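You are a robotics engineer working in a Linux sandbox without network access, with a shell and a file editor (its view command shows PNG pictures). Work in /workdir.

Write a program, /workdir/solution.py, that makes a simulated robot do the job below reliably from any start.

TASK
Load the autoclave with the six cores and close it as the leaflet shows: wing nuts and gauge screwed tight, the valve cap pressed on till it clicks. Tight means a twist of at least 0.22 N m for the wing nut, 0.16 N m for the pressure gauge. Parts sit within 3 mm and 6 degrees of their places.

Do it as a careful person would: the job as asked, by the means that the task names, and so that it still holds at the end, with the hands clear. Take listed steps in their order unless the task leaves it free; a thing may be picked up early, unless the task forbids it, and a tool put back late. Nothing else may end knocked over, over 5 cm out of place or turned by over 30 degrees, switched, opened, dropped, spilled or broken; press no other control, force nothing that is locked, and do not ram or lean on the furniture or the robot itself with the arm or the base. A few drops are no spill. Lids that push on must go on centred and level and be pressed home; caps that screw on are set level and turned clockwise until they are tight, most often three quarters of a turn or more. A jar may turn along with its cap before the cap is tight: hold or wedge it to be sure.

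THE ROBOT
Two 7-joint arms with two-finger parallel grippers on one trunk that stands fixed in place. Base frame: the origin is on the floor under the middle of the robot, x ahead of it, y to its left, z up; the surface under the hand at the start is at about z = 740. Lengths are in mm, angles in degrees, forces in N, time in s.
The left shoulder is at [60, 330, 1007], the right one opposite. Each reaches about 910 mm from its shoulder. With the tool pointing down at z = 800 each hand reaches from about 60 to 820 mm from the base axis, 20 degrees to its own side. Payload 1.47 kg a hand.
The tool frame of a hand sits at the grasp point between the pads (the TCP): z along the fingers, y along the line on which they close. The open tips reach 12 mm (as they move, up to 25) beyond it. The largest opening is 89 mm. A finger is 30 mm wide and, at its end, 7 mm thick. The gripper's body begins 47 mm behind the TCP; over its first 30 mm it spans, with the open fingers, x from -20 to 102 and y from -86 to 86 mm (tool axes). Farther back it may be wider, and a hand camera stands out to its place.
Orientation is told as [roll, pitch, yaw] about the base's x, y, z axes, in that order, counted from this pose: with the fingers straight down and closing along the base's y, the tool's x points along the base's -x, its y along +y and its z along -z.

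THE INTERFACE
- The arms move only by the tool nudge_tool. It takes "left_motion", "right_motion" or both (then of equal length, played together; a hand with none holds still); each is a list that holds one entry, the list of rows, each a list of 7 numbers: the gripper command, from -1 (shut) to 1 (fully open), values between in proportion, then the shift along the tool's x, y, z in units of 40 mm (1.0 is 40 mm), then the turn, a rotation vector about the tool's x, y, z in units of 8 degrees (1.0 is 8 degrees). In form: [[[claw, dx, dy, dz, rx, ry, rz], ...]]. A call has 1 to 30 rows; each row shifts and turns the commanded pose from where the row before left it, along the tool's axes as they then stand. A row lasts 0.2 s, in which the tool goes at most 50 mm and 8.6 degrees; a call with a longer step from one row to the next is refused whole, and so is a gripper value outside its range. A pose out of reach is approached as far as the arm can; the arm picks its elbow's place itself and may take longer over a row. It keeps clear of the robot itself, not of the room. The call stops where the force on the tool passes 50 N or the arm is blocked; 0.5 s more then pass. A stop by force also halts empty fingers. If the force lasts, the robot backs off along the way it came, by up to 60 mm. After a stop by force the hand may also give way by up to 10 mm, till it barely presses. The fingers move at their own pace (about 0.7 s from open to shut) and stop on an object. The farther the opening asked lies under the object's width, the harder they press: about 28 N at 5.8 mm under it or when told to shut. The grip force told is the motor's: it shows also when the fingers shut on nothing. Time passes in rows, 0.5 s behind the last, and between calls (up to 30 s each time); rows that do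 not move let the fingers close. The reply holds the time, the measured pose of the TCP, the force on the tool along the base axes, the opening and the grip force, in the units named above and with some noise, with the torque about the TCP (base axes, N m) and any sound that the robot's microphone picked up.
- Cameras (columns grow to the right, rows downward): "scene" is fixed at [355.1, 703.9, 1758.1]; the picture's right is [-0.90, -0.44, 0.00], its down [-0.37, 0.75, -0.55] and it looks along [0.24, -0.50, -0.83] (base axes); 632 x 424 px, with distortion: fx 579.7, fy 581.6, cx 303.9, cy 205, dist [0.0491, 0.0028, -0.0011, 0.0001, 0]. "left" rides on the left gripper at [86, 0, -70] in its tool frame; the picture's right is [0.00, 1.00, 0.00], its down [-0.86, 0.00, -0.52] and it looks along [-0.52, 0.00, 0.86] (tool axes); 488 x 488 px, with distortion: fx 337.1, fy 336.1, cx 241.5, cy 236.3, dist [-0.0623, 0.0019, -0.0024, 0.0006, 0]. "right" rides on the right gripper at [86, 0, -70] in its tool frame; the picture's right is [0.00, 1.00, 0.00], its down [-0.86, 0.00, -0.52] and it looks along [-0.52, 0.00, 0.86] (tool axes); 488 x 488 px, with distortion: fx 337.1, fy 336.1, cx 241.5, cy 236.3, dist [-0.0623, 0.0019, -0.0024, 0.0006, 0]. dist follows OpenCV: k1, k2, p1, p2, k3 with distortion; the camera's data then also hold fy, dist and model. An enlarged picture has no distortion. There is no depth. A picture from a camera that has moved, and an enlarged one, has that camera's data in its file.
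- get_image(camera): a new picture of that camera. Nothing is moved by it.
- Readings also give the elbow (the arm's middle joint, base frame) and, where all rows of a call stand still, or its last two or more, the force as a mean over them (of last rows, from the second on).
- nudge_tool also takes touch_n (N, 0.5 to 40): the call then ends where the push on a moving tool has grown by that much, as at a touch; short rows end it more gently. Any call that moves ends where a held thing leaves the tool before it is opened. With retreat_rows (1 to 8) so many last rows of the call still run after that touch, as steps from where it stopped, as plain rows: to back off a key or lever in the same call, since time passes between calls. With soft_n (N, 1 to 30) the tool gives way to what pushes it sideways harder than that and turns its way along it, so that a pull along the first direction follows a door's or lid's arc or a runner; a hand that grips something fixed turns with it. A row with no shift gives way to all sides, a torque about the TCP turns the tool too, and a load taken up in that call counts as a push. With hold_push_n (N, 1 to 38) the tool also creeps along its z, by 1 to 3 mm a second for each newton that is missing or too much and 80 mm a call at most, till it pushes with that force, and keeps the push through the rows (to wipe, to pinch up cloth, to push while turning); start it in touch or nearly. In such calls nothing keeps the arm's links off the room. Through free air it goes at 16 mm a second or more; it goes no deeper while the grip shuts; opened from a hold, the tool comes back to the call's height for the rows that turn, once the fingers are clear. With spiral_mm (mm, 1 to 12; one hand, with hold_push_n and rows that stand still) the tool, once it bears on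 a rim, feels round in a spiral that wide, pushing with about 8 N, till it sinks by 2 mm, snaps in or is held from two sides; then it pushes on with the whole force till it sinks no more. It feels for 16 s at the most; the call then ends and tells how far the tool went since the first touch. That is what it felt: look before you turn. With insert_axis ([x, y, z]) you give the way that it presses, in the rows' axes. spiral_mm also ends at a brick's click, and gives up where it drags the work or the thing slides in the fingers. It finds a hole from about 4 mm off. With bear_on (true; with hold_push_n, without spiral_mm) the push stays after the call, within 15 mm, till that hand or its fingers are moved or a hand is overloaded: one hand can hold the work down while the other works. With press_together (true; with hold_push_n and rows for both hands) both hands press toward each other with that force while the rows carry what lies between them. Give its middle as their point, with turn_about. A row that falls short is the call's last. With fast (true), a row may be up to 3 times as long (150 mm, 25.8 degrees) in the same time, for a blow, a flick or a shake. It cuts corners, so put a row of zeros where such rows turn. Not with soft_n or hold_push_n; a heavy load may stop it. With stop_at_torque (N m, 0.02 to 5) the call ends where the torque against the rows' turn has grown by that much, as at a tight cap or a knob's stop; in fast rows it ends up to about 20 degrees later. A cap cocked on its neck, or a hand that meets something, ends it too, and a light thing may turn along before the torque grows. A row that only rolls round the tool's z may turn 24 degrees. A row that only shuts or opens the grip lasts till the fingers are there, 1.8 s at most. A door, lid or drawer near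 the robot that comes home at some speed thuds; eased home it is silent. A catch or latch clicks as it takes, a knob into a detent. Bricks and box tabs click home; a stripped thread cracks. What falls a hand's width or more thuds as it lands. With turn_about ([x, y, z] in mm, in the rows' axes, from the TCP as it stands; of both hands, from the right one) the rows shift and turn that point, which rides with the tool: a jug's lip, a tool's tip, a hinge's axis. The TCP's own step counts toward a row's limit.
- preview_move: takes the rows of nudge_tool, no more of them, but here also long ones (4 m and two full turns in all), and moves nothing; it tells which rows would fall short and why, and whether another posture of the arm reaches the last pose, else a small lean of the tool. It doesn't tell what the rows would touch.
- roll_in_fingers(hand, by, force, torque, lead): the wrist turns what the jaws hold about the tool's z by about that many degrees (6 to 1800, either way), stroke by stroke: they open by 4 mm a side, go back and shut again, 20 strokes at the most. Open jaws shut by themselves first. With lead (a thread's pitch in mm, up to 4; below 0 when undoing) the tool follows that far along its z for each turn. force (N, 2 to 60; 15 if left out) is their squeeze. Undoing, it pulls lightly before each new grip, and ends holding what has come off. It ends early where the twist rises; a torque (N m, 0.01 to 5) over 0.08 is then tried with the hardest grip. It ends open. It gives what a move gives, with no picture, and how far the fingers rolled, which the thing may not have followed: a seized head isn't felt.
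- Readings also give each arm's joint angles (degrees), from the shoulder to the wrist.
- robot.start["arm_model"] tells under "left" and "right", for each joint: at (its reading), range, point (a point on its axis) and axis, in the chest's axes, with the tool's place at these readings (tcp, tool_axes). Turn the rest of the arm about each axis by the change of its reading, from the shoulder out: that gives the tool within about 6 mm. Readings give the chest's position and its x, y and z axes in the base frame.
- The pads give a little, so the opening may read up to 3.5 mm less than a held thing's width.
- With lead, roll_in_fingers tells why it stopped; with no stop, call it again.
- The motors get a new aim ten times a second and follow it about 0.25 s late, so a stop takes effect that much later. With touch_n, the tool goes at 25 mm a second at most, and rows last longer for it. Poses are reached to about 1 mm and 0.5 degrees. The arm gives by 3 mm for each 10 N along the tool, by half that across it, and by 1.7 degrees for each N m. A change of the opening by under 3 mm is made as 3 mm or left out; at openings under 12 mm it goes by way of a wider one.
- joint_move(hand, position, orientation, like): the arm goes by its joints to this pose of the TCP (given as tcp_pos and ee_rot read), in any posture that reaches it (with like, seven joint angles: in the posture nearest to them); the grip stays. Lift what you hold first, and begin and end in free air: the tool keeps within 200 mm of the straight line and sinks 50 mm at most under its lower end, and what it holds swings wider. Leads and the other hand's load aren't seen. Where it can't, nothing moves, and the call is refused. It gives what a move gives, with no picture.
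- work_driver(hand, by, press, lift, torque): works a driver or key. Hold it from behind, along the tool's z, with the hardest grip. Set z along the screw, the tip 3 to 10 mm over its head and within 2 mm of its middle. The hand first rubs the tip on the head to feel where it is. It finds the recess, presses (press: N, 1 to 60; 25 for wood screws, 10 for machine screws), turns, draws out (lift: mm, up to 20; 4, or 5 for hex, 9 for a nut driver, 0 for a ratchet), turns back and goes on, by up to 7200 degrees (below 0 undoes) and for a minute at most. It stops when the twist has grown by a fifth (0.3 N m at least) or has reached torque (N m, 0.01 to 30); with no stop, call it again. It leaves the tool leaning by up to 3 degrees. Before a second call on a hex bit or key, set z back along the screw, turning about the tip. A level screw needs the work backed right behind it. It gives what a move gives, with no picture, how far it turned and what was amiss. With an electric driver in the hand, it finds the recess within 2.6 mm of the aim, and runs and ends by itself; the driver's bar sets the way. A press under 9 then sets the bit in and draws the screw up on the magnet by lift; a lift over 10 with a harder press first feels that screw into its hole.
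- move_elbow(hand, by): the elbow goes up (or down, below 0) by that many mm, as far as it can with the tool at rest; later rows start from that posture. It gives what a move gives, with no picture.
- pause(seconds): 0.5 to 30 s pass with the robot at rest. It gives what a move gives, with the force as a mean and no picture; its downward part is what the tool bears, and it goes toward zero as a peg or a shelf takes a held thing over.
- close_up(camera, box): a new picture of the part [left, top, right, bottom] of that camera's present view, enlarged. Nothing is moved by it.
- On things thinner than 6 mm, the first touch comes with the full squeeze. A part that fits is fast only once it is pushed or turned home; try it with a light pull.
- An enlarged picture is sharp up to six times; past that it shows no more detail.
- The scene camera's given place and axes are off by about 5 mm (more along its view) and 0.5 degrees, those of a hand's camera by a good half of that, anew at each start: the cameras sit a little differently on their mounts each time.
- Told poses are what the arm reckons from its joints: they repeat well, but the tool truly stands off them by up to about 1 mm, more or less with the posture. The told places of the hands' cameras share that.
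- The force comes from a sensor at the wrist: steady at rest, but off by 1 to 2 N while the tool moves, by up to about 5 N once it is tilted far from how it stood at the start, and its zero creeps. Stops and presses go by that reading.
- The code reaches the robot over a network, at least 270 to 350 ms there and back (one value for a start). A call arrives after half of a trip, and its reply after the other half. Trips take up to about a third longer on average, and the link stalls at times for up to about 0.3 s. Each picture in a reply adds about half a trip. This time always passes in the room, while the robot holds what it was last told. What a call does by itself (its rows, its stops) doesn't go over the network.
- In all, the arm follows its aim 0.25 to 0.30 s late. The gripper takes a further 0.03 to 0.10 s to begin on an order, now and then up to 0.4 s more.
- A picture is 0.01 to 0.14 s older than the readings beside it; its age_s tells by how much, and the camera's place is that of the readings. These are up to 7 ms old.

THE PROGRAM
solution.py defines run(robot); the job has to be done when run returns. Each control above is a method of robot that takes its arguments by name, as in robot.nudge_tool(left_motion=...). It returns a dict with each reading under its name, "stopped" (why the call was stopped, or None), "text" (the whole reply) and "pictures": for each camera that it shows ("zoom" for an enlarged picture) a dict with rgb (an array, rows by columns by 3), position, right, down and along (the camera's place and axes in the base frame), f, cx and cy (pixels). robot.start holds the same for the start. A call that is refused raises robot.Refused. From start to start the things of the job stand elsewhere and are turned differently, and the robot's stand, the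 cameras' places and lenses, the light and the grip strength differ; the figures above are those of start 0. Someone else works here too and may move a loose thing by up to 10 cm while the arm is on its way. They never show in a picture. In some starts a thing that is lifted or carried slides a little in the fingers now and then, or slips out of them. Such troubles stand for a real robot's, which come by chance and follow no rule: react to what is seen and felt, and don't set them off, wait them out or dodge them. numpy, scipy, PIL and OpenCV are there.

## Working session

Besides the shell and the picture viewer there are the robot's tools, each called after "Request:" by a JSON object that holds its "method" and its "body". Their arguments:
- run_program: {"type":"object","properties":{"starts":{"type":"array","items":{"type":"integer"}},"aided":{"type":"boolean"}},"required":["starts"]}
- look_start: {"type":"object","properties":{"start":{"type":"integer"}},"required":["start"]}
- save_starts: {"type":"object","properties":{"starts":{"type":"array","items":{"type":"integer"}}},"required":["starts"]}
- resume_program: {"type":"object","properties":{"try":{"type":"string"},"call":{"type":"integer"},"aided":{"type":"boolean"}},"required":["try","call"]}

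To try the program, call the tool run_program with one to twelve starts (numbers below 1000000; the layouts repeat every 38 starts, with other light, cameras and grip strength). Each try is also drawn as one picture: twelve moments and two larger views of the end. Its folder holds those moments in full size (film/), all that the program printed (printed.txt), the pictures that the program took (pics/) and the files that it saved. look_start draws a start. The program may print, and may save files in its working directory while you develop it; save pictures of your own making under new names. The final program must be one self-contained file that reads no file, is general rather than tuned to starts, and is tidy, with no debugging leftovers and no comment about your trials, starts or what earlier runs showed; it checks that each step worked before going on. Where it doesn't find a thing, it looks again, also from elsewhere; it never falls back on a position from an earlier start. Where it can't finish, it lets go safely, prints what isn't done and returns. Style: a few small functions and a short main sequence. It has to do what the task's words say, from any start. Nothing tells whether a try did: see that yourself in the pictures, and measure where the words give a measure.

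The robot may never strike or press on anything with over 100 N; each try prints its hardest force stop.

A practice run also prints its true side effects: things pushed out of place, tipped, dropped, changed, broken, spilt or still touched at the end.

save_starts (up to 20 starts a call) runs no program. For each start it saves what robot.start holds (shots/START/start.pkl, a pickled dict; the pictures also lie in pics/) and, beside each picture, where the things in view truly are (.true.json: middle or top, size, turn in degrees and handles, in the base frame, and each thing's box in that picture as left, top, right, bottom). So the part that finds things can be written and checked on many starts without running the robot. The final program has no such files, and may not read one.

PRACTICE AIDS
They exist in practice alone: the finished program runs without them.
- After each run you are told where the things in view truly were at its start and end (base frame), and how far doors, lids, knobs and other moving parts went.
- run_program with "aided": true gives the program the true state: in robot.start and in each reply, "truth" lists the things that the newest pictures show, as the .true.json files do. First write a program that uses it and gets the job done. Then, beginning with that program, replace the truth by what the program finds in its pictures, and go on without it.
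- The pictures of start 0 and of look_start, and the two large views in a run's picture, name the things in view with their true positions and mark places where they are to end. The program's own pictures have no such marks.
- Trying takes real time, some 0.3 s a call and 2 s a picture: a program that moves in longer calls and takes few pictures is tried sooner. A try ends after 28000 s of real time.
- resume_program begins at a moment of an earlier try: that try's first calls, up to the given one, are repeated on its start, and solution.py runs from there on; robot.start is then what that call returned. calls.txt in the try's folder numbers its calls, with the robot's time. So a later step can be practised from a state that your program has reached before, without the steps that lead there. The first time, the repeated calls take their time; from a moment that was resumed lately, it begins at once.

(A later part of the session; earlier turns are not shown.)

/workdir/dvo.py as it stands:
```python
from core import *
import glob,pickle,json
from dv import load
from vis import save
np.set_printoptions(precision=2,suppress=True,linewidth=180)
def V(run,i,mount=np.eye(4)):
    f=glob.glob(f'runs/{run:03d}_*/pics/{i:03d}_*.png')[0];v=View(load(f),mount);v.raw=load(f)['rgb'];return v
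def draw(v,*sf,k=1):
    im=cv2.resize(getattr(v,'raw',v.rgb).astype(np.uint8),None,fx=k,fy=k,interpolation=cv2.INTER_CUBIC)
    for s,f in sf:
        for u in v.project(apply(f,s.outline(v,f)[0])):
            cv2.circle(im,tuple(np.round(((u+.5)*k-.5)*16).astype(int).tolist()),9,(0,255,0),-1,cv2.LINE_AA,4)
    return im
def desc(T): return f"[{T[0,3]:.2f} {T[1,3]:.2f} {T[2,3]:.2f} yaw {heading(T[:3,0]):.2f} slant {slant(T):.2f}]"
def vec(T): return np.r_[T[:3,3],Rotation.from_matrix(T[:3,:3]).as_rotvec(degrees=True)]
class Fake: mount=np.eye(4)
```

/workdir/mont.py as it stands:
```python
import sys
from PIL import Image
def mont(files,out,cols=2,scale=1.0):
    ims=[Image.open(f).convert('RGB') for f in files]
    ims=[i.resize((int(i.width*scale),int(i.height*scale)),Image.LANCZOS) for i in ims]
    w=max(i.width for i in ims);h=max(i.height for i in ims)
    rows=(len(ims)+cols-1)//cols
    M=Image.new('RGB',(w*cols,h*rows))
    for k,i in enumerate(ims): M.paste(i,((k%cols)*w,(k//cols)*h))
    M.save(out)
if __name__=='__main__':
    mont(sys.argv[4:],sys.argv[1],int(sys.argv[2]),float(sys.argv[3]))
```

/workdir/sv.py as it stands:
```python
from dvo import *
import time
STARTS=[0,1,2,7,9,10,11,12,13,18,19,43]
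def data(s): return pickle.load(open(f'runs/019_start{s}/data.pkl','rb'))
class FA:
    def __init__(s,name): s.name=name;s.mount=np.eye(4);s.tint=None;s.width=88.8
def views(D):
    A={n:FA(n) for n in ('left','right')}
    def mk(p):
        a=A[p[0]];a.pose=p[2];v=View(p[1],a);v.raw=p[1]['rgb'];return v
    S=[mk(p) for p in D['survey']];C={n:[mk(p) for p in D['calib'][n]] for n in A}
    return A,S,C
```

View /workdir/start0/pics/000_scene.png

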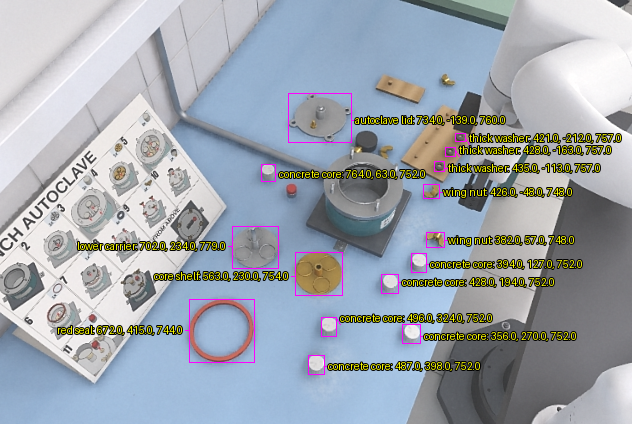

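```bash
cd /workdir && ls runs | tail -8; cut -c1-330 runs/026_start0/log.txt | head -120
```

```text
019_start9
020_start0
021_start0
022_start0
023_start0
024_start0
025_start0
026_start0
   3 inspect wing nut [ 557. -106.  748.] score 0.83 [568.0 -107.0 748.0 sl90.0@180 hx-90.0]
   6   fit [567.0 -107.6 748.5 sl90.1@179 hx-91.4] 0.84
   6 plan wing nut left cost 1.21 of 88 direct tool [546.1 -107.1 769.4 sl144.9@-1 hx-1.4] in part [0.0 -21.0 20.9 sl125.0@90 hx-90.0]
  11   hover [566.2 -108.2 748.3 sl90.1@179 hx-90.8] 0.86
  14   down left [545.6 -107.8 768.5 sl144.8@-1 hx-1.5] err [ 0.32 -0.01 -0.75] w 49.6 F [ 0.4  0.1 -0.5] T [-0.03  0.    0.02] clock: 525.3
  15   shut left [545.7 -107.8 768.8 sl144.8@-1 hx-1.5] err [ 0.42 -0.01 -0.45] w 38.0 F [ 0.33  0.21 -0.5 ] T [-0.06 -0.01  0.  ] clock: 527.0
  19   in hand [5.0 0.0 28.6 sl125.1@180 hx-90.1] -> [5.3 -0.4 30.1 sl126.0@178 hx-92.5] 0.85
  20   pot [546.4 59.8 839.7 sl0.2@-14 hx0.2] 0.85
  22   set: rise -3.0 short 10.4 part [501.3 13.8 866.3 sl0.2@172 hx-74.5] goal [500.0 12.9 858.8 sl0.2@-14 hx-74.8] left [480.6 8.8 888.2 sl125.8@14 hx-168.6] err [1.2  0.78 0.  ] w 38.0 F [2.3 1.7 0.1] T [-0.05 -0.17  0.  ] clock: 540.1 stopped in row 3 (left hand): TOUCH
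  28 down left [500.6 12.8 905.9 sl179.8@169 hx-74.5] err [ 0.63 -0.11 -0.14] w 48.1 F [ 0.5  0.3 -0.6] T [-0.06  0.05  0.03] clock: 551.0
  29 shut left [501.3 13.0 906.0 sl179.9@106 hx-74.4] err [ 1.33  0.09 -0.04] w 4.4 F [ 1.44  0.5  -0.63] T [-0.05 -0.06  0.05] clock: 552.4
  30 turn0 total 51 left [500.8 13.0 905.8 sl179.6@-21 hx-125.5] err [ 0.83  0.09 -0.07] w 4.4 F [ 1.3  0.9 -0.7] T [-0.1   0.03  0.05] clock: 554.4
  34 turn1 total 231 left [501.6 14.1 905.0 sl179.6@-2 hx-125.8] err [ 1.63  1.19 -0.24] w 4.4 F [ 2.3  2.4 -0.8] T [-0.04  0.01  0.05] clock: 563.9
  62    !! stopped in row 4 (left hand): the held thing left the tool; the commanded pose is now the measured one
  63 rest left [501.1 12.0 907.7 sl179.9@-28 hx17.3] err [0.  0.  0.1] w 0.0 F [ 0.22  0.42 -0.05] T [-0.11  0.03  0.02] clock: 629.8
  64 more 231.6 231.7 0.0 [ 0.33  0.41 -0.47] [-0.08  0.04  0.02] None
  65 more 230.1 230.3 0.0 [ 0.33  0.31 -0.43] [-0.09  0.    0.02] None
  66 more 228.6 228.5 0.0 [ 0.27  0.44 -0.31] [-0.05  0.04  0.02] None
  67 more 227.1 227.3 0.0 [ 0.2   0.58 -0.37] [-0.1   0.03  0.02] None
  68 more 225.6 225.8 0.0 [ 0.37  0.31 -0.47] [-0.09  0.03  0.02] None
  69 more 224.1 224.3 0.0 [ 0.43  0.4  -0.1 ] [-0.05  0.06  0.02] None
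  70 more 222.6 222.5 0.0 [ 0.23  0.26 -0.37] [-0.06  0.    0.03] None
  71 more 221.1 221.3 0.0 [ 0.16  0.47 -0.49] [-0.1   0.01  0.02] None
  72 more 219.6 219.7 0.0 [ 0.36  0.45 -0.48] [-0.06  0.04  0.02] None
  73 more 218.1 218.3 0.0 [ 0.46  0.38 -0.61] [-0.05  0.05  0.03] None
  74 more 216.6 216.4 0.0 [ 0.42  0.32 -0.21] [-0.07  0.05  0.02] None
  75 more 215.1 215.2 0.0 [ 0.53  0.38 -0.36] [-0.09  0.05  0.03] None
  76 more 213.6 213.4 0.0 [ 0.49  0.39 -0.28] [-0.05  0.06  0.04] None
  77 more 212.1 212.2 0.0 [ 0.54  0.31 -0.42] [-0.06  0.08  0.03] None
  78 open left [501.1 12.1 907.8 sl179.6@-18 hx-3.5] err [0.  0.1 0.2] w 48.1 F [ 0.45  0.53 -0.25] T [-0.09  0.04  0.03] clock: 656.5
  79 end [500.2 11.8 861.0 sl0.2@-4 hx4.4] 0.28
  84 inspect gauge [ 610. -101.  751.] score 0.82 [616.2 -67.7 751.0 sl90.0@-105 hx-15.0]
  87   fit [614.1 -66.5 751.1 sl89.8@-100 hx-10.3] 0.87
  87 plan gauge right cost 1.39 of 29 direct tool [605.5 -113.6 768.2 sl145.2@80 hx79.7] in part [0.0 -16.8 48.0 sl125.0@90 hx-90.0]
  90   hover [614.2 -66.9 750.8 sl89.9@-101 hx-11.0] 0.71
  93   down right [604.8 -112.9 768.6 sl145.1@80 hx79.7] err [-0.46  1.06  0.81] w 61.5 F [-0.7 -0.4  0.2] T [ 0.06 -0.07 -0.04] clock: 686.9
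  94   shut right [604.9 -112.9 768.8 sl145.0@80 hx79.7] err [-0.36  1.06  1.01] w 50.0 F [-0.58 -0.46  0.45] T [ 0.07 -0.05 -0.04] clock: 688.6
  98   in hand [28.1 0.8 41.7 sl125.2@-180 hx-90.0] -> [29.8 4.1 40.1 sl120.9@-174 hx-83.7] 0.66
  99   pot [547.9 60.0 840.3 sl0.2@-23 hx0.1] 0.78
 102   in hand [29.8 4.1 40.1 sl120.9@-174 hx-83.7] -> [30.2 3.7 40.2 sl120.5@-174 hx-82.6] 0.65
 103   pot [547.7 59.5 840.6 sl0.2@-27 hx0.1] 0.76
 106   set: rise -3.0 short 6.9 part [548.7 59.4 884.7 sl0.6@131 hx-104.9] goal [547.8 59.5 880.6 sl0.2@-27 hx-104.9] right [529.3 62.9 931.1 sl119.9@-12 hx-179.6] err [0.47 0.43 0.  ] w 49.6 F [-0.6 -1.   1.3] T [-0.03 -0.01  0.03] clock: 705.0 stopped in row 5 (right hand): TOUCH
 112 down right [548.5 60.4 949.4 sl179.6@-60 hx75.2] err [0.72 0.95 0.18] w 63.6 F [-1.01 -0.36  0.37] T [ 0.05 -0.16  0.01] clock: 717.6
 113 shut right [548.2 60.6 949.6 sl179.6@-71 hx75.1] err [0.42 1.15 0.38] w 22.1 F [-1.25 -0.14  0.64] T [ 0.02 -0.07 -0.02] clock: 719.1
 114 turn0 total 127 right [548.4 59.5 949.0 sl179.7@-52 hx-51.7] err [0.62 0.05 0.83] w 22.1 F [-1.1 -1.   3.2] T [ 0.31 -0.03 -0.01] clock: 722.3
 118 turn1 total 307 right [548.3 60.4 947.4 sl180.0@0 hx-51.6] err [0.52 0.95 0.73] w 22.1 F [-0.5 -0.6  3.1] T [ 0.3  -0.01 -0.01] clock: 731.8
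 130 turn4 total 847 right [548.1 60.1 942.7 sl179.9@-52 hx-51.7] err [0.32 0.65 0.53] w 22.1 F [-0.8 -0.8  3.3] T [0.3  0.02 0.05] clock: 760.3
 134 turn5 total 891 right [548.4 60.0 941.5 sl179.6@-69 hx84.6] err [ 0.62  0.55 -0.3 ] w 22.1 F [-0.9 -0.6  0. ] T [ 0.07 -0.12  0.02] clock: 772.6
 135 turn5 total 935 right [548.1 60.1 941.3 sl179.6@-76 hx40.4] err [ 0.32  0.65 -0.14] w 22.1 F [-0.9 -0.2  0.7] T [0.04 0.04 0.03] clock: 779.5
 136 turn5 total 979 right [548.5 60.5 941.2 sl179.6@-60 hx-3.4] err [0.72 1.05 0.13] w 22.1 F [-1.6 -0.6  0.2] T [ 0.27 -0.07  0.03] clock: 787.1
 137 turn5 total 1023 right [548.2 60.5 941.1 sl179.6@-74 hx-47.5] err [0.42 1.05 0.4 ] w 22.1 F [-1.7 -0.3  0.2] T [ 0.28 -0.1   0.04] clock: 794.7
 138 turn5 total 1027 right [548.4 60.2 941.0 sl179.7@-70 hx-51.8] err [0.62 0.75 0.33] w 22.1 F [-1.2 -0.2 -2.6] T [ 0.12 -0.16  0.03] clock: 796.3
 142 turn6 total 1059 right [548.7 60.6 941.5 sl179.4@-66 hx96.0] err [0. 0. 0.] w 22.1 F [-1.7  0.   0.4] T [ 0.03 -0.21 -0.09] clock: 810.1 stopped in row 23 (right hand): the torque grew by the amount asked; the commanded pose is now the measured one
 143 rest right [548.7 60.6 941.5 sl179.4@-66 hx96.0] err [0. 0. 0.] w 22.1 F [-1.54 -0.25  0.34] T [ 0.03 -0.19 -0.07] clock: 811.7
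 144 more 235.9 236.4 22.1 [-1.04 -0.53  0.38] [ 0.05 -0.19  0.22] None
 145 more 234.4 235.1 22.1 [-1.   -0.55  0.17] [ 0.07 -0.14  0.23] None
 146 more 232.9 233.6 22.1 [-1.33 -0.41  0.27] [ 0.05 -0.15  0.23] None
 147 more 231.4 232.1 22.1 [-1.53 -0.57  0.18] [ 0.09 -0.19  0.24] None
 148 more 229.9 230.4 22.1 [-1.68  1.32  0.14] [ 0.06 -0.23  0.27] None
 149 more 228.4 229.2 22.1 [-1.77  1.85  0.09] [ 0.08 -0.22  0.3 ] None
 150 open right [548.7 59.9 941.1 sl179.4@-83 hx87.2] err [ 0.  -0.7 -0.4] w 63.6 F [-1.32 -0.3   0.12] T [ 0.1  -0.18  0.02] clock: 823.9
 151 end [548.0 59.3 879.9 sl0.2@-38 hx88.0] 0.92
 155 inspect valve cap [694.  85. 753.] score 0.9 [694.0 85.0 740.0 sl0.0@0 hx0.0]
 158   fit [694.3 83.7 738.9 sl0.2@-92 hx-4.6] 0.8
 158 plan valve cap left cost 0.42 of 46 relay [570.0 370.0 740.0 sl0.0@0 hx0.0] tool [688.0 80.7 774.4 sl180.0@0 hx25.4] in part [7.0 0.0 35.5 sl180.0@0 hx180.0]
 161   hover [694.4 84.0 738.9 sl0.6@-125 hx-4.8] 0.92
 164   down left [687.9 81.5 774.5 sl179.7@44 hx25.2] err [-0.05  0.58  0.1 ] w 34.0 F [ 0.4  0.4 -0.3] T [-0.07  0.05  0.04] clock: 852.3
 165   shut left [687.8 81.6 774.5 sl179.7@44 hx25.2] err [-0.15  0.68  0.1 ] w 22.1 F [ 0.43  0.41 -0.24] T [-0.03  0.08  0.03] clock: 853.5
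 169   in hand [6.7 0.7 35.7 sl179.7@-18 hx179.8] -> [5.5 1.4 36.0 sl178.5@168 hx178.8] 0.87
 172   set: rise -3.0 short 1.8 part [570.2 371.5 738.8 sl0.4@-133 hx-149.8] goal [570.0 370.0 740.0 sl0.0@0 hx-150.0] left [565.3 370.5 774.9 sl178.9@-141 hx29.0] err [0.06 1.26 0.  ] w 22.1 F [ 0.3  0.2 -0.2] T [-0.05  0.03  0.04] clock: 867.4 stopped in row 5 (left hand): TOUCH
 173 press [570.4 371.4 738.7 sl0.6@-139 hx-149.8] left [565.3 370.4 774.8 sl179.1@-138 hx29.0] err [0.06 1.16 1.9 ] w 22.1 F [-0.01  0.59  2.96] T [0.01 0.05 0.05] clock: 869.2
 174 press [570.6 371.4 738.5 sl0.7@-140 hx-149.8] left [565.5 370.3 774.6 sl179.2@-137 hx29.0] err [0.26 1.06 3.7 ] w 22.1 F [-1.8   0.28  6.8 ] T [0.   0.   0.07] clock: 871.1
 175 press [570.8 371.4 738.5 sl0.7@-140 hx-149.8] left [565.7 370.3 774.6 sl179.2@-137 hx29.0] err [0.46 1.06 5.7 ] w 22.1 F [-2.91  0.23  9.05] T [0.   0.04 0.07] clock: 872.9
 176 press [571.0 371.4 738.2 sl0.7@-148 hx-149.8] left [565.9 370.4 774.3 sl179.1@-130 hx29.0] err [0.66 1.16 7.4 ] w 22.1 F [-4.86  0.12 12.84] T [-0.03  0.02  0.06] clock: 874.7
 177 press [571.9 371.7 735.9 sl0.8@-156 hx-149.8] left [566.7 370.7 772.0 sl179.2@-121 hx29.0] err [1.46 1.46 7.1 ] w 22.1 F [-3.13 -0.11 12.38] T [-0.04  0.05  0.05] clock: 876.5
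 178 press [572.0 372.2 734.7 sl0.9@-149 hx-149.8] left [566.8 371.1 770.8 sl179.3@-124 hx29.0] err [1.56 1.86 7.9 ] w 22.1 F [-3.47  0.69 13.6 ] T [0.   0.05 0.06] clock: 878.4
 179 press [572.5 372.1 733.3 sl0.9@-155 hx-149.8] left [567.2 371.1 769.4 sl179.3@-117 hx29.0] err [1.96 1.86 8.5 ] w 22.1 F [-3.11 -0.21 13.67] T [0.   0.03 0.05] clock: 880.2
 180 press [573.0 372.3 731.4 sl1.0@-149 hx-149.7] left [567.7 371.2 767.5 sl179.4@-120 hx29.1] err [2.46 1.96 8.6 ] w 22.1 F [-2.35  1.39 13.89] T [0.04 0.04 0.05] clock: 882.0
 191 after [569.8 371.7 740.5 sl0.2@-87 hx-151.9] 0.78
```

```bash
cd /workdir && cut -c1-260 runs/025_start0/log.txt | head -120; ls runs/025_start0 | head -50
```

```text
   3 inspect wing nut [ 557. -106.  748.] score 0.82 [568.0 -107.0 748.0 sl90.0@180 hx-90.0]
   6   fit [567.0 -107.6 748.7 sl90.1@179 hx-91.2] 0.84
   6 plan wing nut left cost 1.17 of 88 direct tool [546.1 -107.2 768.8 sl134.9@-1 hx-1.2] in part [0.0 -20.2 20.8 sl135.0@90 hx-90.0]
  11   hover [565.9 -108.4 748.4 sl89.9@179 hx-90.8] 0.82
  14   down left [544.8 -107.9 769.0 sl134.9@-1 hx-0.9] err [-0.27  0.11  0.43] w 49.6 F [ 0.4  0.4 -0.7] T [-0.06 -0.05 -0.01] clock: 525.8
  15   shut left [544.8 -107.9 769.3 sl134.9@-1 hx-0.9] err [-0.27  0.11  0.73] w 38.0 F [ 0.31  0.16 -0.54] T [-0.06 -0.04  0.  ] clock: 527.5
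  19   in hand [0.1 0.1 29.6 sl135.0@-180 hx-89.8] -> [-0.4 -0.3 31.0 sl136.6@179 hx-90.8] 0.85
  20   pot [546.5 59.7 840.1 sl0.2@-16 hx0.1] 0.87
  22   set: rise -3.0 short 10.1 part [500.4 13.2 866.3 sl0.2@37 hx-74.8] goal [500.0 12.9 859.2 sl0.2@-16 hx-74.9] left [479.5 8.0 888.7 sl136.8@15 hx-165.8] err [0.38 0.38 0.  ] w 38.0 F [ 0.7  0.5 -0.4] T [-0.05 -0.12  0.01] clock: 540.7 stopped in row 3 (l
  29 down left [500.0 13.2 896.3 sl179.9@-165 hx15.2] err [ 0.02  0.29 -0.03] w 48.1 F [ 0.5  0.3 -0.8] T [-0.06  0.05  0.03] clock: 555.0
  30 shut left [500.0 13.3 896.7 sl179.9@-165 hx15.2] err [0.02 0.39 0.37] w 38.0 F [ 0.26  0.47 -0.49] T [-0.06  0.04  0.04] clock: 556.4
  31 turn0 total 141 left [501.9 14.5 896.4 sl179.8@81 hx-125.7] err [1.92 1.59 0.07] w 38.0 F [ 1.83  3.05 -0.47] T [-0.03 -0.07  0.05] clock: 560.0
  34 wing nut [500.0 12.9 864.9 sl0.0@-32 hx-30.0] 0.26
  36 w 38.0 [ 1.42 -0.32 -0.57] [-0.15  0.    0.03]
  37 turn1 total 321 left [502.1 14.9 894.5 sl179.9@99 hx-125.8] err [ 2.12  1.99 -0.37] w 37.6 F [ 3.33  2.55 -0.53] T [-0.1   0.01  0.03] clock: 571.0
  40 wing nut [500.0 12.9 864.1 sl0.0@89 hx-27.2] 0.24
  42 w 38.0 [ 1.33 -0.66  0.01] [-0.08  0.03  0.03]
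  43 turn2 total 501 left [502.1 15.1 894.3 sl179.9@100 hx-125.5] err [2.12 2.19 0.19] w 38.0 F [ 4.25  2.09 -0.33] T [-0.08 -0.12  0.04] clock: 582.0
  46 wing nut [500.0 12.9 863.5 sl0.0@-117 hx-29.5] 0.25
  48 w 38.0 [ 1.53 -0.9   0.52] [-0.24 -0.1   0.02]
  49 turn3 total 681 left [502.1 14.7 893.7 sl179.9@100 hx-125.4] err [2.12 1.79 0.21] w 37.6 F [4.66 2.5  0.01] T [-0.06 -0.13  0.06] clock: 595.2
  52 wing nut [500.0 12.9 863.3 sl0.0@38 hx-29.8] 0.25
  54 w 37.6 [ 1.94 -0.85 -0.68] [-0.11  0.01  0.01]
  55 turn4 total 861 left [502.0 14.6 893.2 sl179.6@54 hx-125.7] err [ 2.02  1.69 -0.05] w 37.6 F [ 4.    2.97 -0.38] T [-0.09 -0.03  0.04] clock: 607.2
  58 wing nut [500.0 12.9 862.2 sl0.0@-123 hx-28.8] 0.27
  60 w 37.6 [ 2.04 -1.38 -0.67] [-0.03  0.04  0.04]
  61 turn5 total 1041 left [502.2 14.7 892.0 sl179.8@81 hx-125.6] err [ 2.22  1.79 -0.23] w 37.6 F [ 3.23  3.41 -0.46] T [-0.01 -0.11  0.05] clock: 619.3
  64 wing nut [500.0 12.9 861.7 sl0.0@-156 hx-29.1] 0.3
  66 w 37.6 [ 1.93 -0.52 -0.13] [-0.06  0.04  0.01]
  67 turn6 total 1221 left [501.9 14.5 891.8 sl179.7@73 hx-125.8] err [1.92 1.59 0.09] w 37.6 F [ 3.58  3.37 -0.31] T [ 0.01 -0.13  0.06] clock: 631.3
  70 wing nut [500.0 12.9 860.8 sl0.0@-70 hx-28.3] 0.27
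  72 w 37.6 [ 1.91 -0.73 -0.51] [-0.11  0.04  0.01]
  73 turn7 total 1401 left [501.8 14.4 890.3 sl179.8@81 hx-125.7] err [ 1.82  1.49 -0.46] w 37.6 F [ 4.17  2.08 -0.41] T [-0.06 -0.11  0.05] clock: 644.1
  76 wing nut [500.0 12.9 860.2 sl0.0@28 hx-28.9] 0.29
  78 w 37.6 [ 2.64 -0.88 -0.46] [-0.07  0.07  0.02]
  79 turn8 total 1581 left [502.1 14.5 890.0 sl179.8@54 hx-125.8] err [ 2.12  1.59 -0.24] w 37.6 F [ 2.42  3.39 -0.33] T [-0.08  0.06  0.06] clock: 655.9
  82 wing nut [500.0 12.9 859.9 sl0.0@-119 hx-28.6] 0.28
  84 w 37.6 [ 2.27 -1.52 -0.35] [-0.05  0.12  0.04]
  85 turn9 total 1761 left [501.9 14.8 889.4 sl179.9@54 hx-126.0] err [ 1.92  1.89 -0.52] w 37.6 F [ 3.96  3.15 -0.42] T [-0.03 -0.1   0.05] clock: 667.4
  88 wing nut [500.0 12.9 860.4 sl0.0@125 hx-26.8] 0.23
  90 w 38.0 [ 1.75 -1.01 -0.3 ] [-0.05  0.11  0.05]
  91 turn10 total 1941 left [502.0 14.9 889.9 sl179.8@81 hx-125.6] err [ 2.02  1.99 -0.45] w 38.0 F [ 4.09  2.24 -0.33] T [-0.03  0.04  0.08] clock: 678.8
  94 wing nut [500.0 12.9 859.9 sl0.0@72 hx-27.1] 0.22
  96 w 38.0 [ 1.69 -1.31  0.52] [-0.04  0.07  0.04]
  97 turn11 total 2121 left [501.9 14.7 890.0 sl179.7@54 hx-125.7] err [1.92 1.79 0.08] w 38.0 F [3.69 2.72 0.08] T [-0.09 -0.01  0.07] clock: 690.8
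 100 wing nut [500.0 12.9 859.2 sl0.0@68 hx-27.4] 0.22
 102 w 38.0 [ 2.08 -1.37 -0.48] [-0.04  0.09  0.05]
 103 rest left [500.3 12.3 889.3 sl179.8@-126 hx54.4] err [ 0.32 -0.61  0.11] w 38.0 F [ 2.51 -1.95 -0.55] T [-0.08  0.1   0.04] clock: 699.9
 104 more 267.0 267.4 38.0 [ 2.43 -1.86 -0.4 ] [-0.12  0.07  0.06] None
 105 more 264.0 264.2 38.0 [ 2.39 -2.2  -0.28] [-0.07  0.09  0.06] None
 106 more 261.0 261.2 38.0 [ 2.17 -2.63 -0.47] [-0.06  0.06  0.06] None
 107 more 258.0 258.1 38.0 [ 0.58  0.21 -0.32] [-0.08  0.02  0.06] None
 108 more 255.0 255.2 38.0 [ 0.24  0.5  -0.22] [-0.04  0.03  0.07] None
 109 more 252.0 252.4 38.0 [ 0.48  0.52 -0.39] [-0.05  0.03  0.05] None
 110 more 249.0 249.4 38.0 [ 0.1   0.16 -0.3 ] [-0.05  0.07  0.07] None
 111 more 246.0 246.4 38.0 [ 0.16  0.24 -0.3 ] [-0.1   0.05  0.06] None
 112 more 243.0 243.3 38.0 [ 0.26  0.56 -0.37] [-0.05  0.08  0.05] None
 113 more 240.0 240.1 38.0 [ 0.4   0.49 -0.3 ] [-0.07  0.05  0.08] None
 114 more 237.0 237.3 38.0 [ 0.35  0.51 -0.35] [-0.07  0.09  0.07] None
 115 more 234.0 234.1 38.0 [ 0.24  0.56 -0.44] [-0.05  0.02  0.07] None
 116 more 231.0 231.0 38.0 [ 0.39  0.59 -0.45] [-0.05  0.03  0.06] None
 117 more 228.0 227.9 38.0 [ 0.25  0.63 -0.44] [-0.07  0.08  0.07] None
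 118 open left [499.6 13.4 889.1 sl179.7@-168 hx12.2] err [-0.38  0.49 -0.09] w 47.7 F [ 0.33  0.42 -0.47] T [-0.06  0.02  0.04] clock: 728.7
 119 end [500.0 12.9 858.5 sl0.0@89 hx-73.5] 0.29
 124 inspect gauge [ 610. -101.  751.] score 0.82 [616.2 -67.7 751.0 sl90.0@-105 hx-15.0]
 127   fit [614.4 -66.6 751.4 sl89.8@-101 hx-10.6] 0.81
 127 plan gauge right cost 1.39 of 29 direct tool [605.6 -113.7 768.2 sl145.2@79 hx79.4] in part [0.0 -16.6 48.0 sl125.0@90 hx-90.0]
 130   hover [614.8 -67.2 751.0 sl90.0@-102 hx-11.5] 0.71
 133   down right [604.7 -113.1 768.9 sl145.2@80 hx79.4] err [-0.66  1.12  1.22] w 61.5 F [-1.2 -0.3  0.5] T [ 0.02 -0.13 -0.08] clock: 758.6
 134   shut right [604.9 -113.2 769.1 sl145.2@79 hx79.5] err [-0.46  1.02  1.42] w 50.0 F [-1.31 -0.55  1.85] T [ 0.03 -0.1  -0.08] clock: 760.4
 138   in hand [28.3 0.7 41.8 sl125.0@-180 hx-89.9] -> [29.1 3.1 40.7 sl120.9@-175 hx-83.3] 0.63
 139   pot [547.5 59.5 840.7 sl0.2@-21 hx0.1] 0.82
 142   in hand [29.1 3.1 40.7 sl120.9@-175 hx-83.3] -> [29.4 3.0 40.5 sl120.7@-175 hx-83.1] 0.63
 143   pot [547.6 59.5 841.0 sl0.2@-15 hx0.0] 0.75
 146   set: rise -3.0 short 11.4 part [547.9 60.5 889.6 sl0.2@-139 hx-105.1] goal [547.7 59.5 881.0 sl0.2@-15 hx-105.0] right [528.3 63.6 935.6 sl120.6@-11 hx178.2] err [-0.09  1.    0.  ] w 49.6 F [-1.4 -0.7  0.8] T [0.02 0.01 0.09] clock: 776.4 stopped in ro
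 152 down right [547.4 60.1 947.7 sl179.8@-15 hx165.1] err [-0.31  0.59  0.06] w 64.0 F [-0.99 -0.33  0.11] T [ 0.03 -0.12  0.01] clock: 786.2
 153 shut right [547.3 59.5 947.9 sl179.9@-60 hx165.1] err [-0.41 -0.01  0.26] w 53.1 F [-0.89 -1.87  0.6 ] T [ 0.02 -0.14  0.04] clock: 787.9
 154 turn0 total 216 right [548.4 58.4 946.9 sl179.7@-33 hx-51.7] err [ 0.69 -1.11 -0.74] w 53.1 F [ 0.78 -2.77  0.09] T [ 0.01 -0.17  0.04] clock: 793.2
 157 gauge [547.7 59.5 885.6 sl0.0@-13 hx52.3] 0.35
 159 w 53.1 [-1.56 -1.04  0.37] [ 0.11 -0.16  0.02]
 160 turn1 total 396 right [548.7 58.1 943.5 sl179.7@-52 hx-51.7] err [ 0.99 -1.41 -0.21] w 53.1 F [ 1.28 -1.44  0.35] T [ 0.04 -0.24  0.04] clock: 804.7
 163 gauge [547.7 59.5 883.7 sl0.1@155 hx57.0] 0.51
 165 w 53.1 [-1.21 -0.27  1.52] [ 0.03 -0.13  0.01]
 166 turn2 total 576 right [548.1 58.2 941.8 sl179.7@38 hx-51.5] err [ 0.39 -1.31  0.06] w 53.1 F [-0.99 -3.3   0.54] T [ 0.11 -0.24  0.04] clock: 816.2
 169 gauge [547.7 59.5 882.4 sl0.0@33 hx50.8] 0.4
 171 w 53.1 [-1.06 -0.83  0.6 ] [ 0.1  -0.12  0.02]
 172 turn3 total 756 right [548.1 59.0 940.4 sl179.8@-78 hx-51.9] err [ 0.39 -0.51 -0.04] w 53.1 F [-0.36 -3.27  0.63] T [ 0.03 -0.21  0.05] clock: 828.0
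 175 gauge [547.7 59.5 882.0 sl0.1@130 hx57.0] 0.51
 177 w 53.1 [-0.99 -0.63  0.57] [ 0.11 -0.13  0.02]
 178 turn4 total 936 right [547.9 58.7 940.0 sl179.8@-78 hx-51.6] err [ 0.19 -0.81 -0.1 ] w 53.1 F [-0.9  -3.5   0.35] T [ 0.07 -0.22  0.04] clock: 839.5
 181 gauge [547.7 59.5 880.9 sl0.0@-167 hx51.3] 0.36
 183 w 53.1 [-1.35 -0.72  0.36] [ 0.1  -0.14  0.  ]
 184 turn5 total 1064 right [548.3 59.5 938.9 sl179.8@-25 hx1.4] err [0. 0. 0.] w 53.1 F [-0.1  0.   0.3] T [ 0.06 -0.15 -0.18] clock: 849.9 stopped in row 13 (right hand): the torque grew by the amount asked; the commanded pose is now the measured one
 185 rest right [548.4 59.5 938.9 sl179.8@-25 hx1.5] err [0.1 0.  0. ] w 53.1 F [-0.53  0.24  0.37] T [ 0.02 -0.14 -0.17] clock: 851.5
 186 more 139.8 140.6 53.1 [-1.2  -0.62  0.17] [ 0.12 -0.2   0.22] None
 187 more 136.8 137.7 53.1 [-1.08 -0.6   0.19] [ 0.09 -0.19  0.23] None
 188 more 133.8 134.4 53.1 [-0.56 -1.04  0.05] [ 0.08 -0.13  0.28] None
 189 more 130.8 131.7 53.1 [-0.9  -0.69  0.18] [ 0.03 -0.19  0.28] None
 190 more 127.8 128.7 53.1 [-1.04 -0.21  0.6 ] [ 0.02 -0.16  0.27] None
 191 more 124.8 126.4 53.1 [-1.24 -0.62  0.06] [ 0.05 -0.2   0.68] None
 192 more 121.8 123.1 53.1 [-0.76 -0.49  0.14] [ 0.07 -0.13  0.56] None
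 193 more 118.8 119.9 53.1 [-1.17 -0.33  0.25] [ 0.07 -0.17  0.5 ] None
 194 more 115.8 117.0 52.7 [-1.02  1.92  0.11] [ 0.08 -0.12  0.45] None
 195 more 112.8 113.9 52.5 [-1.52  2.18  0.2 ] [ 0.07 -0.15  0.33] None
 196 more 109.8 110.6 52.1 [-1.39  2.31  0.21] [ 0.08 -0.1   0.22] None
 197 more 106.8 107.4 51.2 [-0.57  3.1   0.12] [ 0.08 -0.19  0.16] None
 198 more 103.8 104.3 50.4 [-1.43  2.31  0.25] [ 0.06 -0.17  0.07] None
 199 more 100.8 101.1 49.1 [-0.63  2.82  0.13] [ 0.23 -0.29  0.03] None
 200 open right [548.0 59.0 939.0 sl179.6@16 hx-40.3] err [-0.3 -0.5  0.1] w 64.5 F [-1.19  0.39  0.08] T [ 0.07 -0.18  0.01] clock: 881.0
 201 end [547.7 59.5 880.3 sl0.0@-75 hx-136.6] 0.22
0006_look_wingnut.jpg
0011_hover_wingnut.jpg
0019_hand_wingnut.jpg
0119_end.jpg
0127_look_gauge.jpg
0130_hover_gauge.jpg
0138_hand_gauge.jpg
0142_hand_gauge.jpg
0201_end.jpg
calls.txt
film
film.png
log.txt
pics
printed.txt
solution.py
```

```bash
cd /workdir && sed -n 320,365p runs/026_start0/calls.txt | cut -c1-260; cat runs/026_start0/printed.txt | tail -20 | cut -c1-400
```

```text
320 542.4 s nudge_tool
321 544.0 s nudge_tool
322 545.2 s nudge_tool
323 549.5 s nudge_tool
324 551.0 s nudge_tool
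325 552.4 s nudge_tool
326 554.4 s nudge_tool
327 555.8 s nudge_tool
328 558.5 s nudge_tool
329 559.9 s nudge_tool
330 563.9 s nudge_tool
331 565.3 s nudge_tool
332 568.0 s nudge_tool
333 569.4 s nudge_tool
334 573.4 s nudge_tool
335 574.8 s nudge_tool
336 577.5 s nudge_tool
337 578.9 s nudge_tool
338 582.9 s nudge_tool
339 584.1 s nudge_tool
340 586.8 s nudge_tool
341 588.2 s nudge_tool
342 592.2 s nudge_tool
343 593.6 s nudge_tool
344 596.3 s nudge_tool
345 597.7 s nudge_tool
346 601.7 s nudge_tool
347 603.2 s nudge_tool
348 605.8 s nudge_tool
349 607.2 s nudge_tool
350 611.3 s nudge_tool
351 612.7 s nudge_tool
352 615.3 s nudge_tool
353 616.8 s nudge_tool
354 620.8 s nudge_tool
355 622.2 s nudge_tool
356 624.8 s nudge_tool
357 626.3 s nudge_tool
358 628.1 s nudge_tool
359 629.8 s nudge_tool
360 631.6 s nudge_tool
361 633.4 s nudge_tool
362 635.2 s nudge_tool
363 637.1 s nudge_tool
364 638.7 s nudge_tool
365 640.5 s nudge_tool
```

```bash
cd /workdir && ls; ls v | head -50; cat t1.py | head -40
```

```text
__pycache__
core.py
dv.py
dvo.py
m1.py
m10.py
m11.py
m12.py
m2.py
m3.py
m4.py
m5.py
m6.py
m7.py
m8.py
m9.py
mk.sh
mont.py
pics
runs
shots
solution.py
src
start0
sv.py
t1.py
t2.py
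t3.py
truth.py
v
vis.py
M0.pkl
a.png
b.png
mL.pkl
from sv import *
import core
core.log=print;core.desc=desc
class Rb: start=pickle.load(open('shots/0/start.pkl','rb'));Refused=Exception
D=data(0);A,S,C=views(D);b=Bench(Rb);b.pot=pose([547.5,59.5,840]);b.views=S
for v in S: b.note(v)
for kind,fr,seat in ((CARRIER,pose([702,234,740])@spin(61),pose([0,0,-80])),(CORE,pose([394,127,740]),pose([28.5,0,-76])),(CORE,pose([394,127,740]),pose(RINGS[1]+[0,0,-76])),(NUT,pose([566.8,-107.6,748])@spin(-90)@lying(0)[0],pose(STUDS[0]+[0,0,19])),(NUT,pose([426,-48,748])@spin(67+90)@lying(0)[0],pose(STUDS[0]+[0,0,19]))):
    t=time.time();print(guesses(b,kind)[:3],time.time()-t)
    arm,grip,tool,part,goals=plan(b,kind,fr,b.pot@seat@(np.array(standing(360)) if kind is NUT else kind.turns));print(time.time()-t,landing(b.relief(2),arm,grip,inverse(tool)@part,goals,kind.drop)[::2])
```

```bash
cd /workdir && cat sv.py; ls runs/00*/pics | head -80; grep -l leaf -r runs/00*/solution.py | head
```

```text
from dvo import *
import time
STARTS=[0,1,2,7,9,10,11,12,13,18,19,43]
def data(s): return pickle.load(open(f'runs/019_start{s}/data.pkl','rb'))
class FA:
    def __init__(s,name): s.name=name;s.mount=np.eye(4);s.tint=None;s.width=88.8
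def views(D):
    A={n:FA(n) for n in ('left','right')}
    def mk(p):
        a=A[p[0]];a.pose=p[2];v=View(p[1],a);v.raw=p[1]['rgb'];return v
    S=[mk(p) for p in D['survey']];C={n:[mk(p) for p in D['calib'][n]] for n in A}
    return A,S,C
runs/002_start0/pics:
000_left.json
000_left.png
000_right.json
000_right.png
000_scene.json
000_scene.png
001_zoom.json
001_zoom.png
002_zoom.json
002_zoom.png
003_zoom.json
003_zoom.png
004_zoom.json
004_zoom.png
005_zoom.json
005_zoom.png
006_zoom.json
006_zoom.png
007_zoom.json
007_zoom.png
008_zoom.json
008_zoom.png

runs/003_start0/pics:
000_left.json
000_left.png
000_right.json
000_right.png
000_scene.json
000_scene.png
009_left.json
009_left.png

runs/004_start0/pics:
000_left.json
000_left.png
000_right.json
000_right.png
000_scene.json
000_scene.png
002_left.json
002_left.png
003_zoom.json
003_zoom.png
004_zoom.json
004_zoom.png
005_zoom.json
005_zoom.png
007_zoom.json
007_zoom.png
009_left.json
009_left.png

runs/005_start0/pics:
000_left.json
000_left.png
000_right.json
000_right.png
000_scene.json
000_scene.png

runs/006_start0/pics:
000_left.json
000_left.png
000_right.json
000_right.png
000_scene.json
000_scene.png
005_left.json
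005_left.png
006_zoom.json
006_zoom.png
009_left.json
009_left.png
010_zoom.json
010_zoom.png
012_left.json
012_left.png
013_zoom.json
```

```bash
cd /workdir && rm -f v/a.png && python3 mont.py v/a.png 4 0.33 runs/002_start0/pics/00[1-8]_zoom.png && python3 -c "
from PIL import Image;print(Image.open('v/a.png').size, Image.open('runs/002_start0/pics/001_zoom.png').size)"
```

```text
(832, 276) (632, 421)
```

View /workdir/v/a.png

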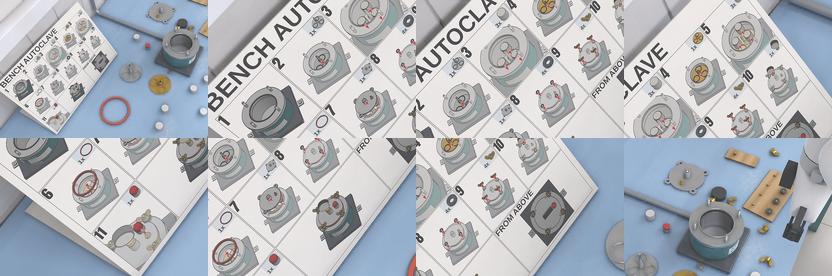

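```bash
cd /workdir && rm -f v/a.png && python3 mont.py v/a.png 2 1 runs/004_start0/pics/00[3457]_zoom.png && python3 -c "
from PIL import Image;print(Image.open('v/a.png').size)"
```

```text
(976, 976)
```

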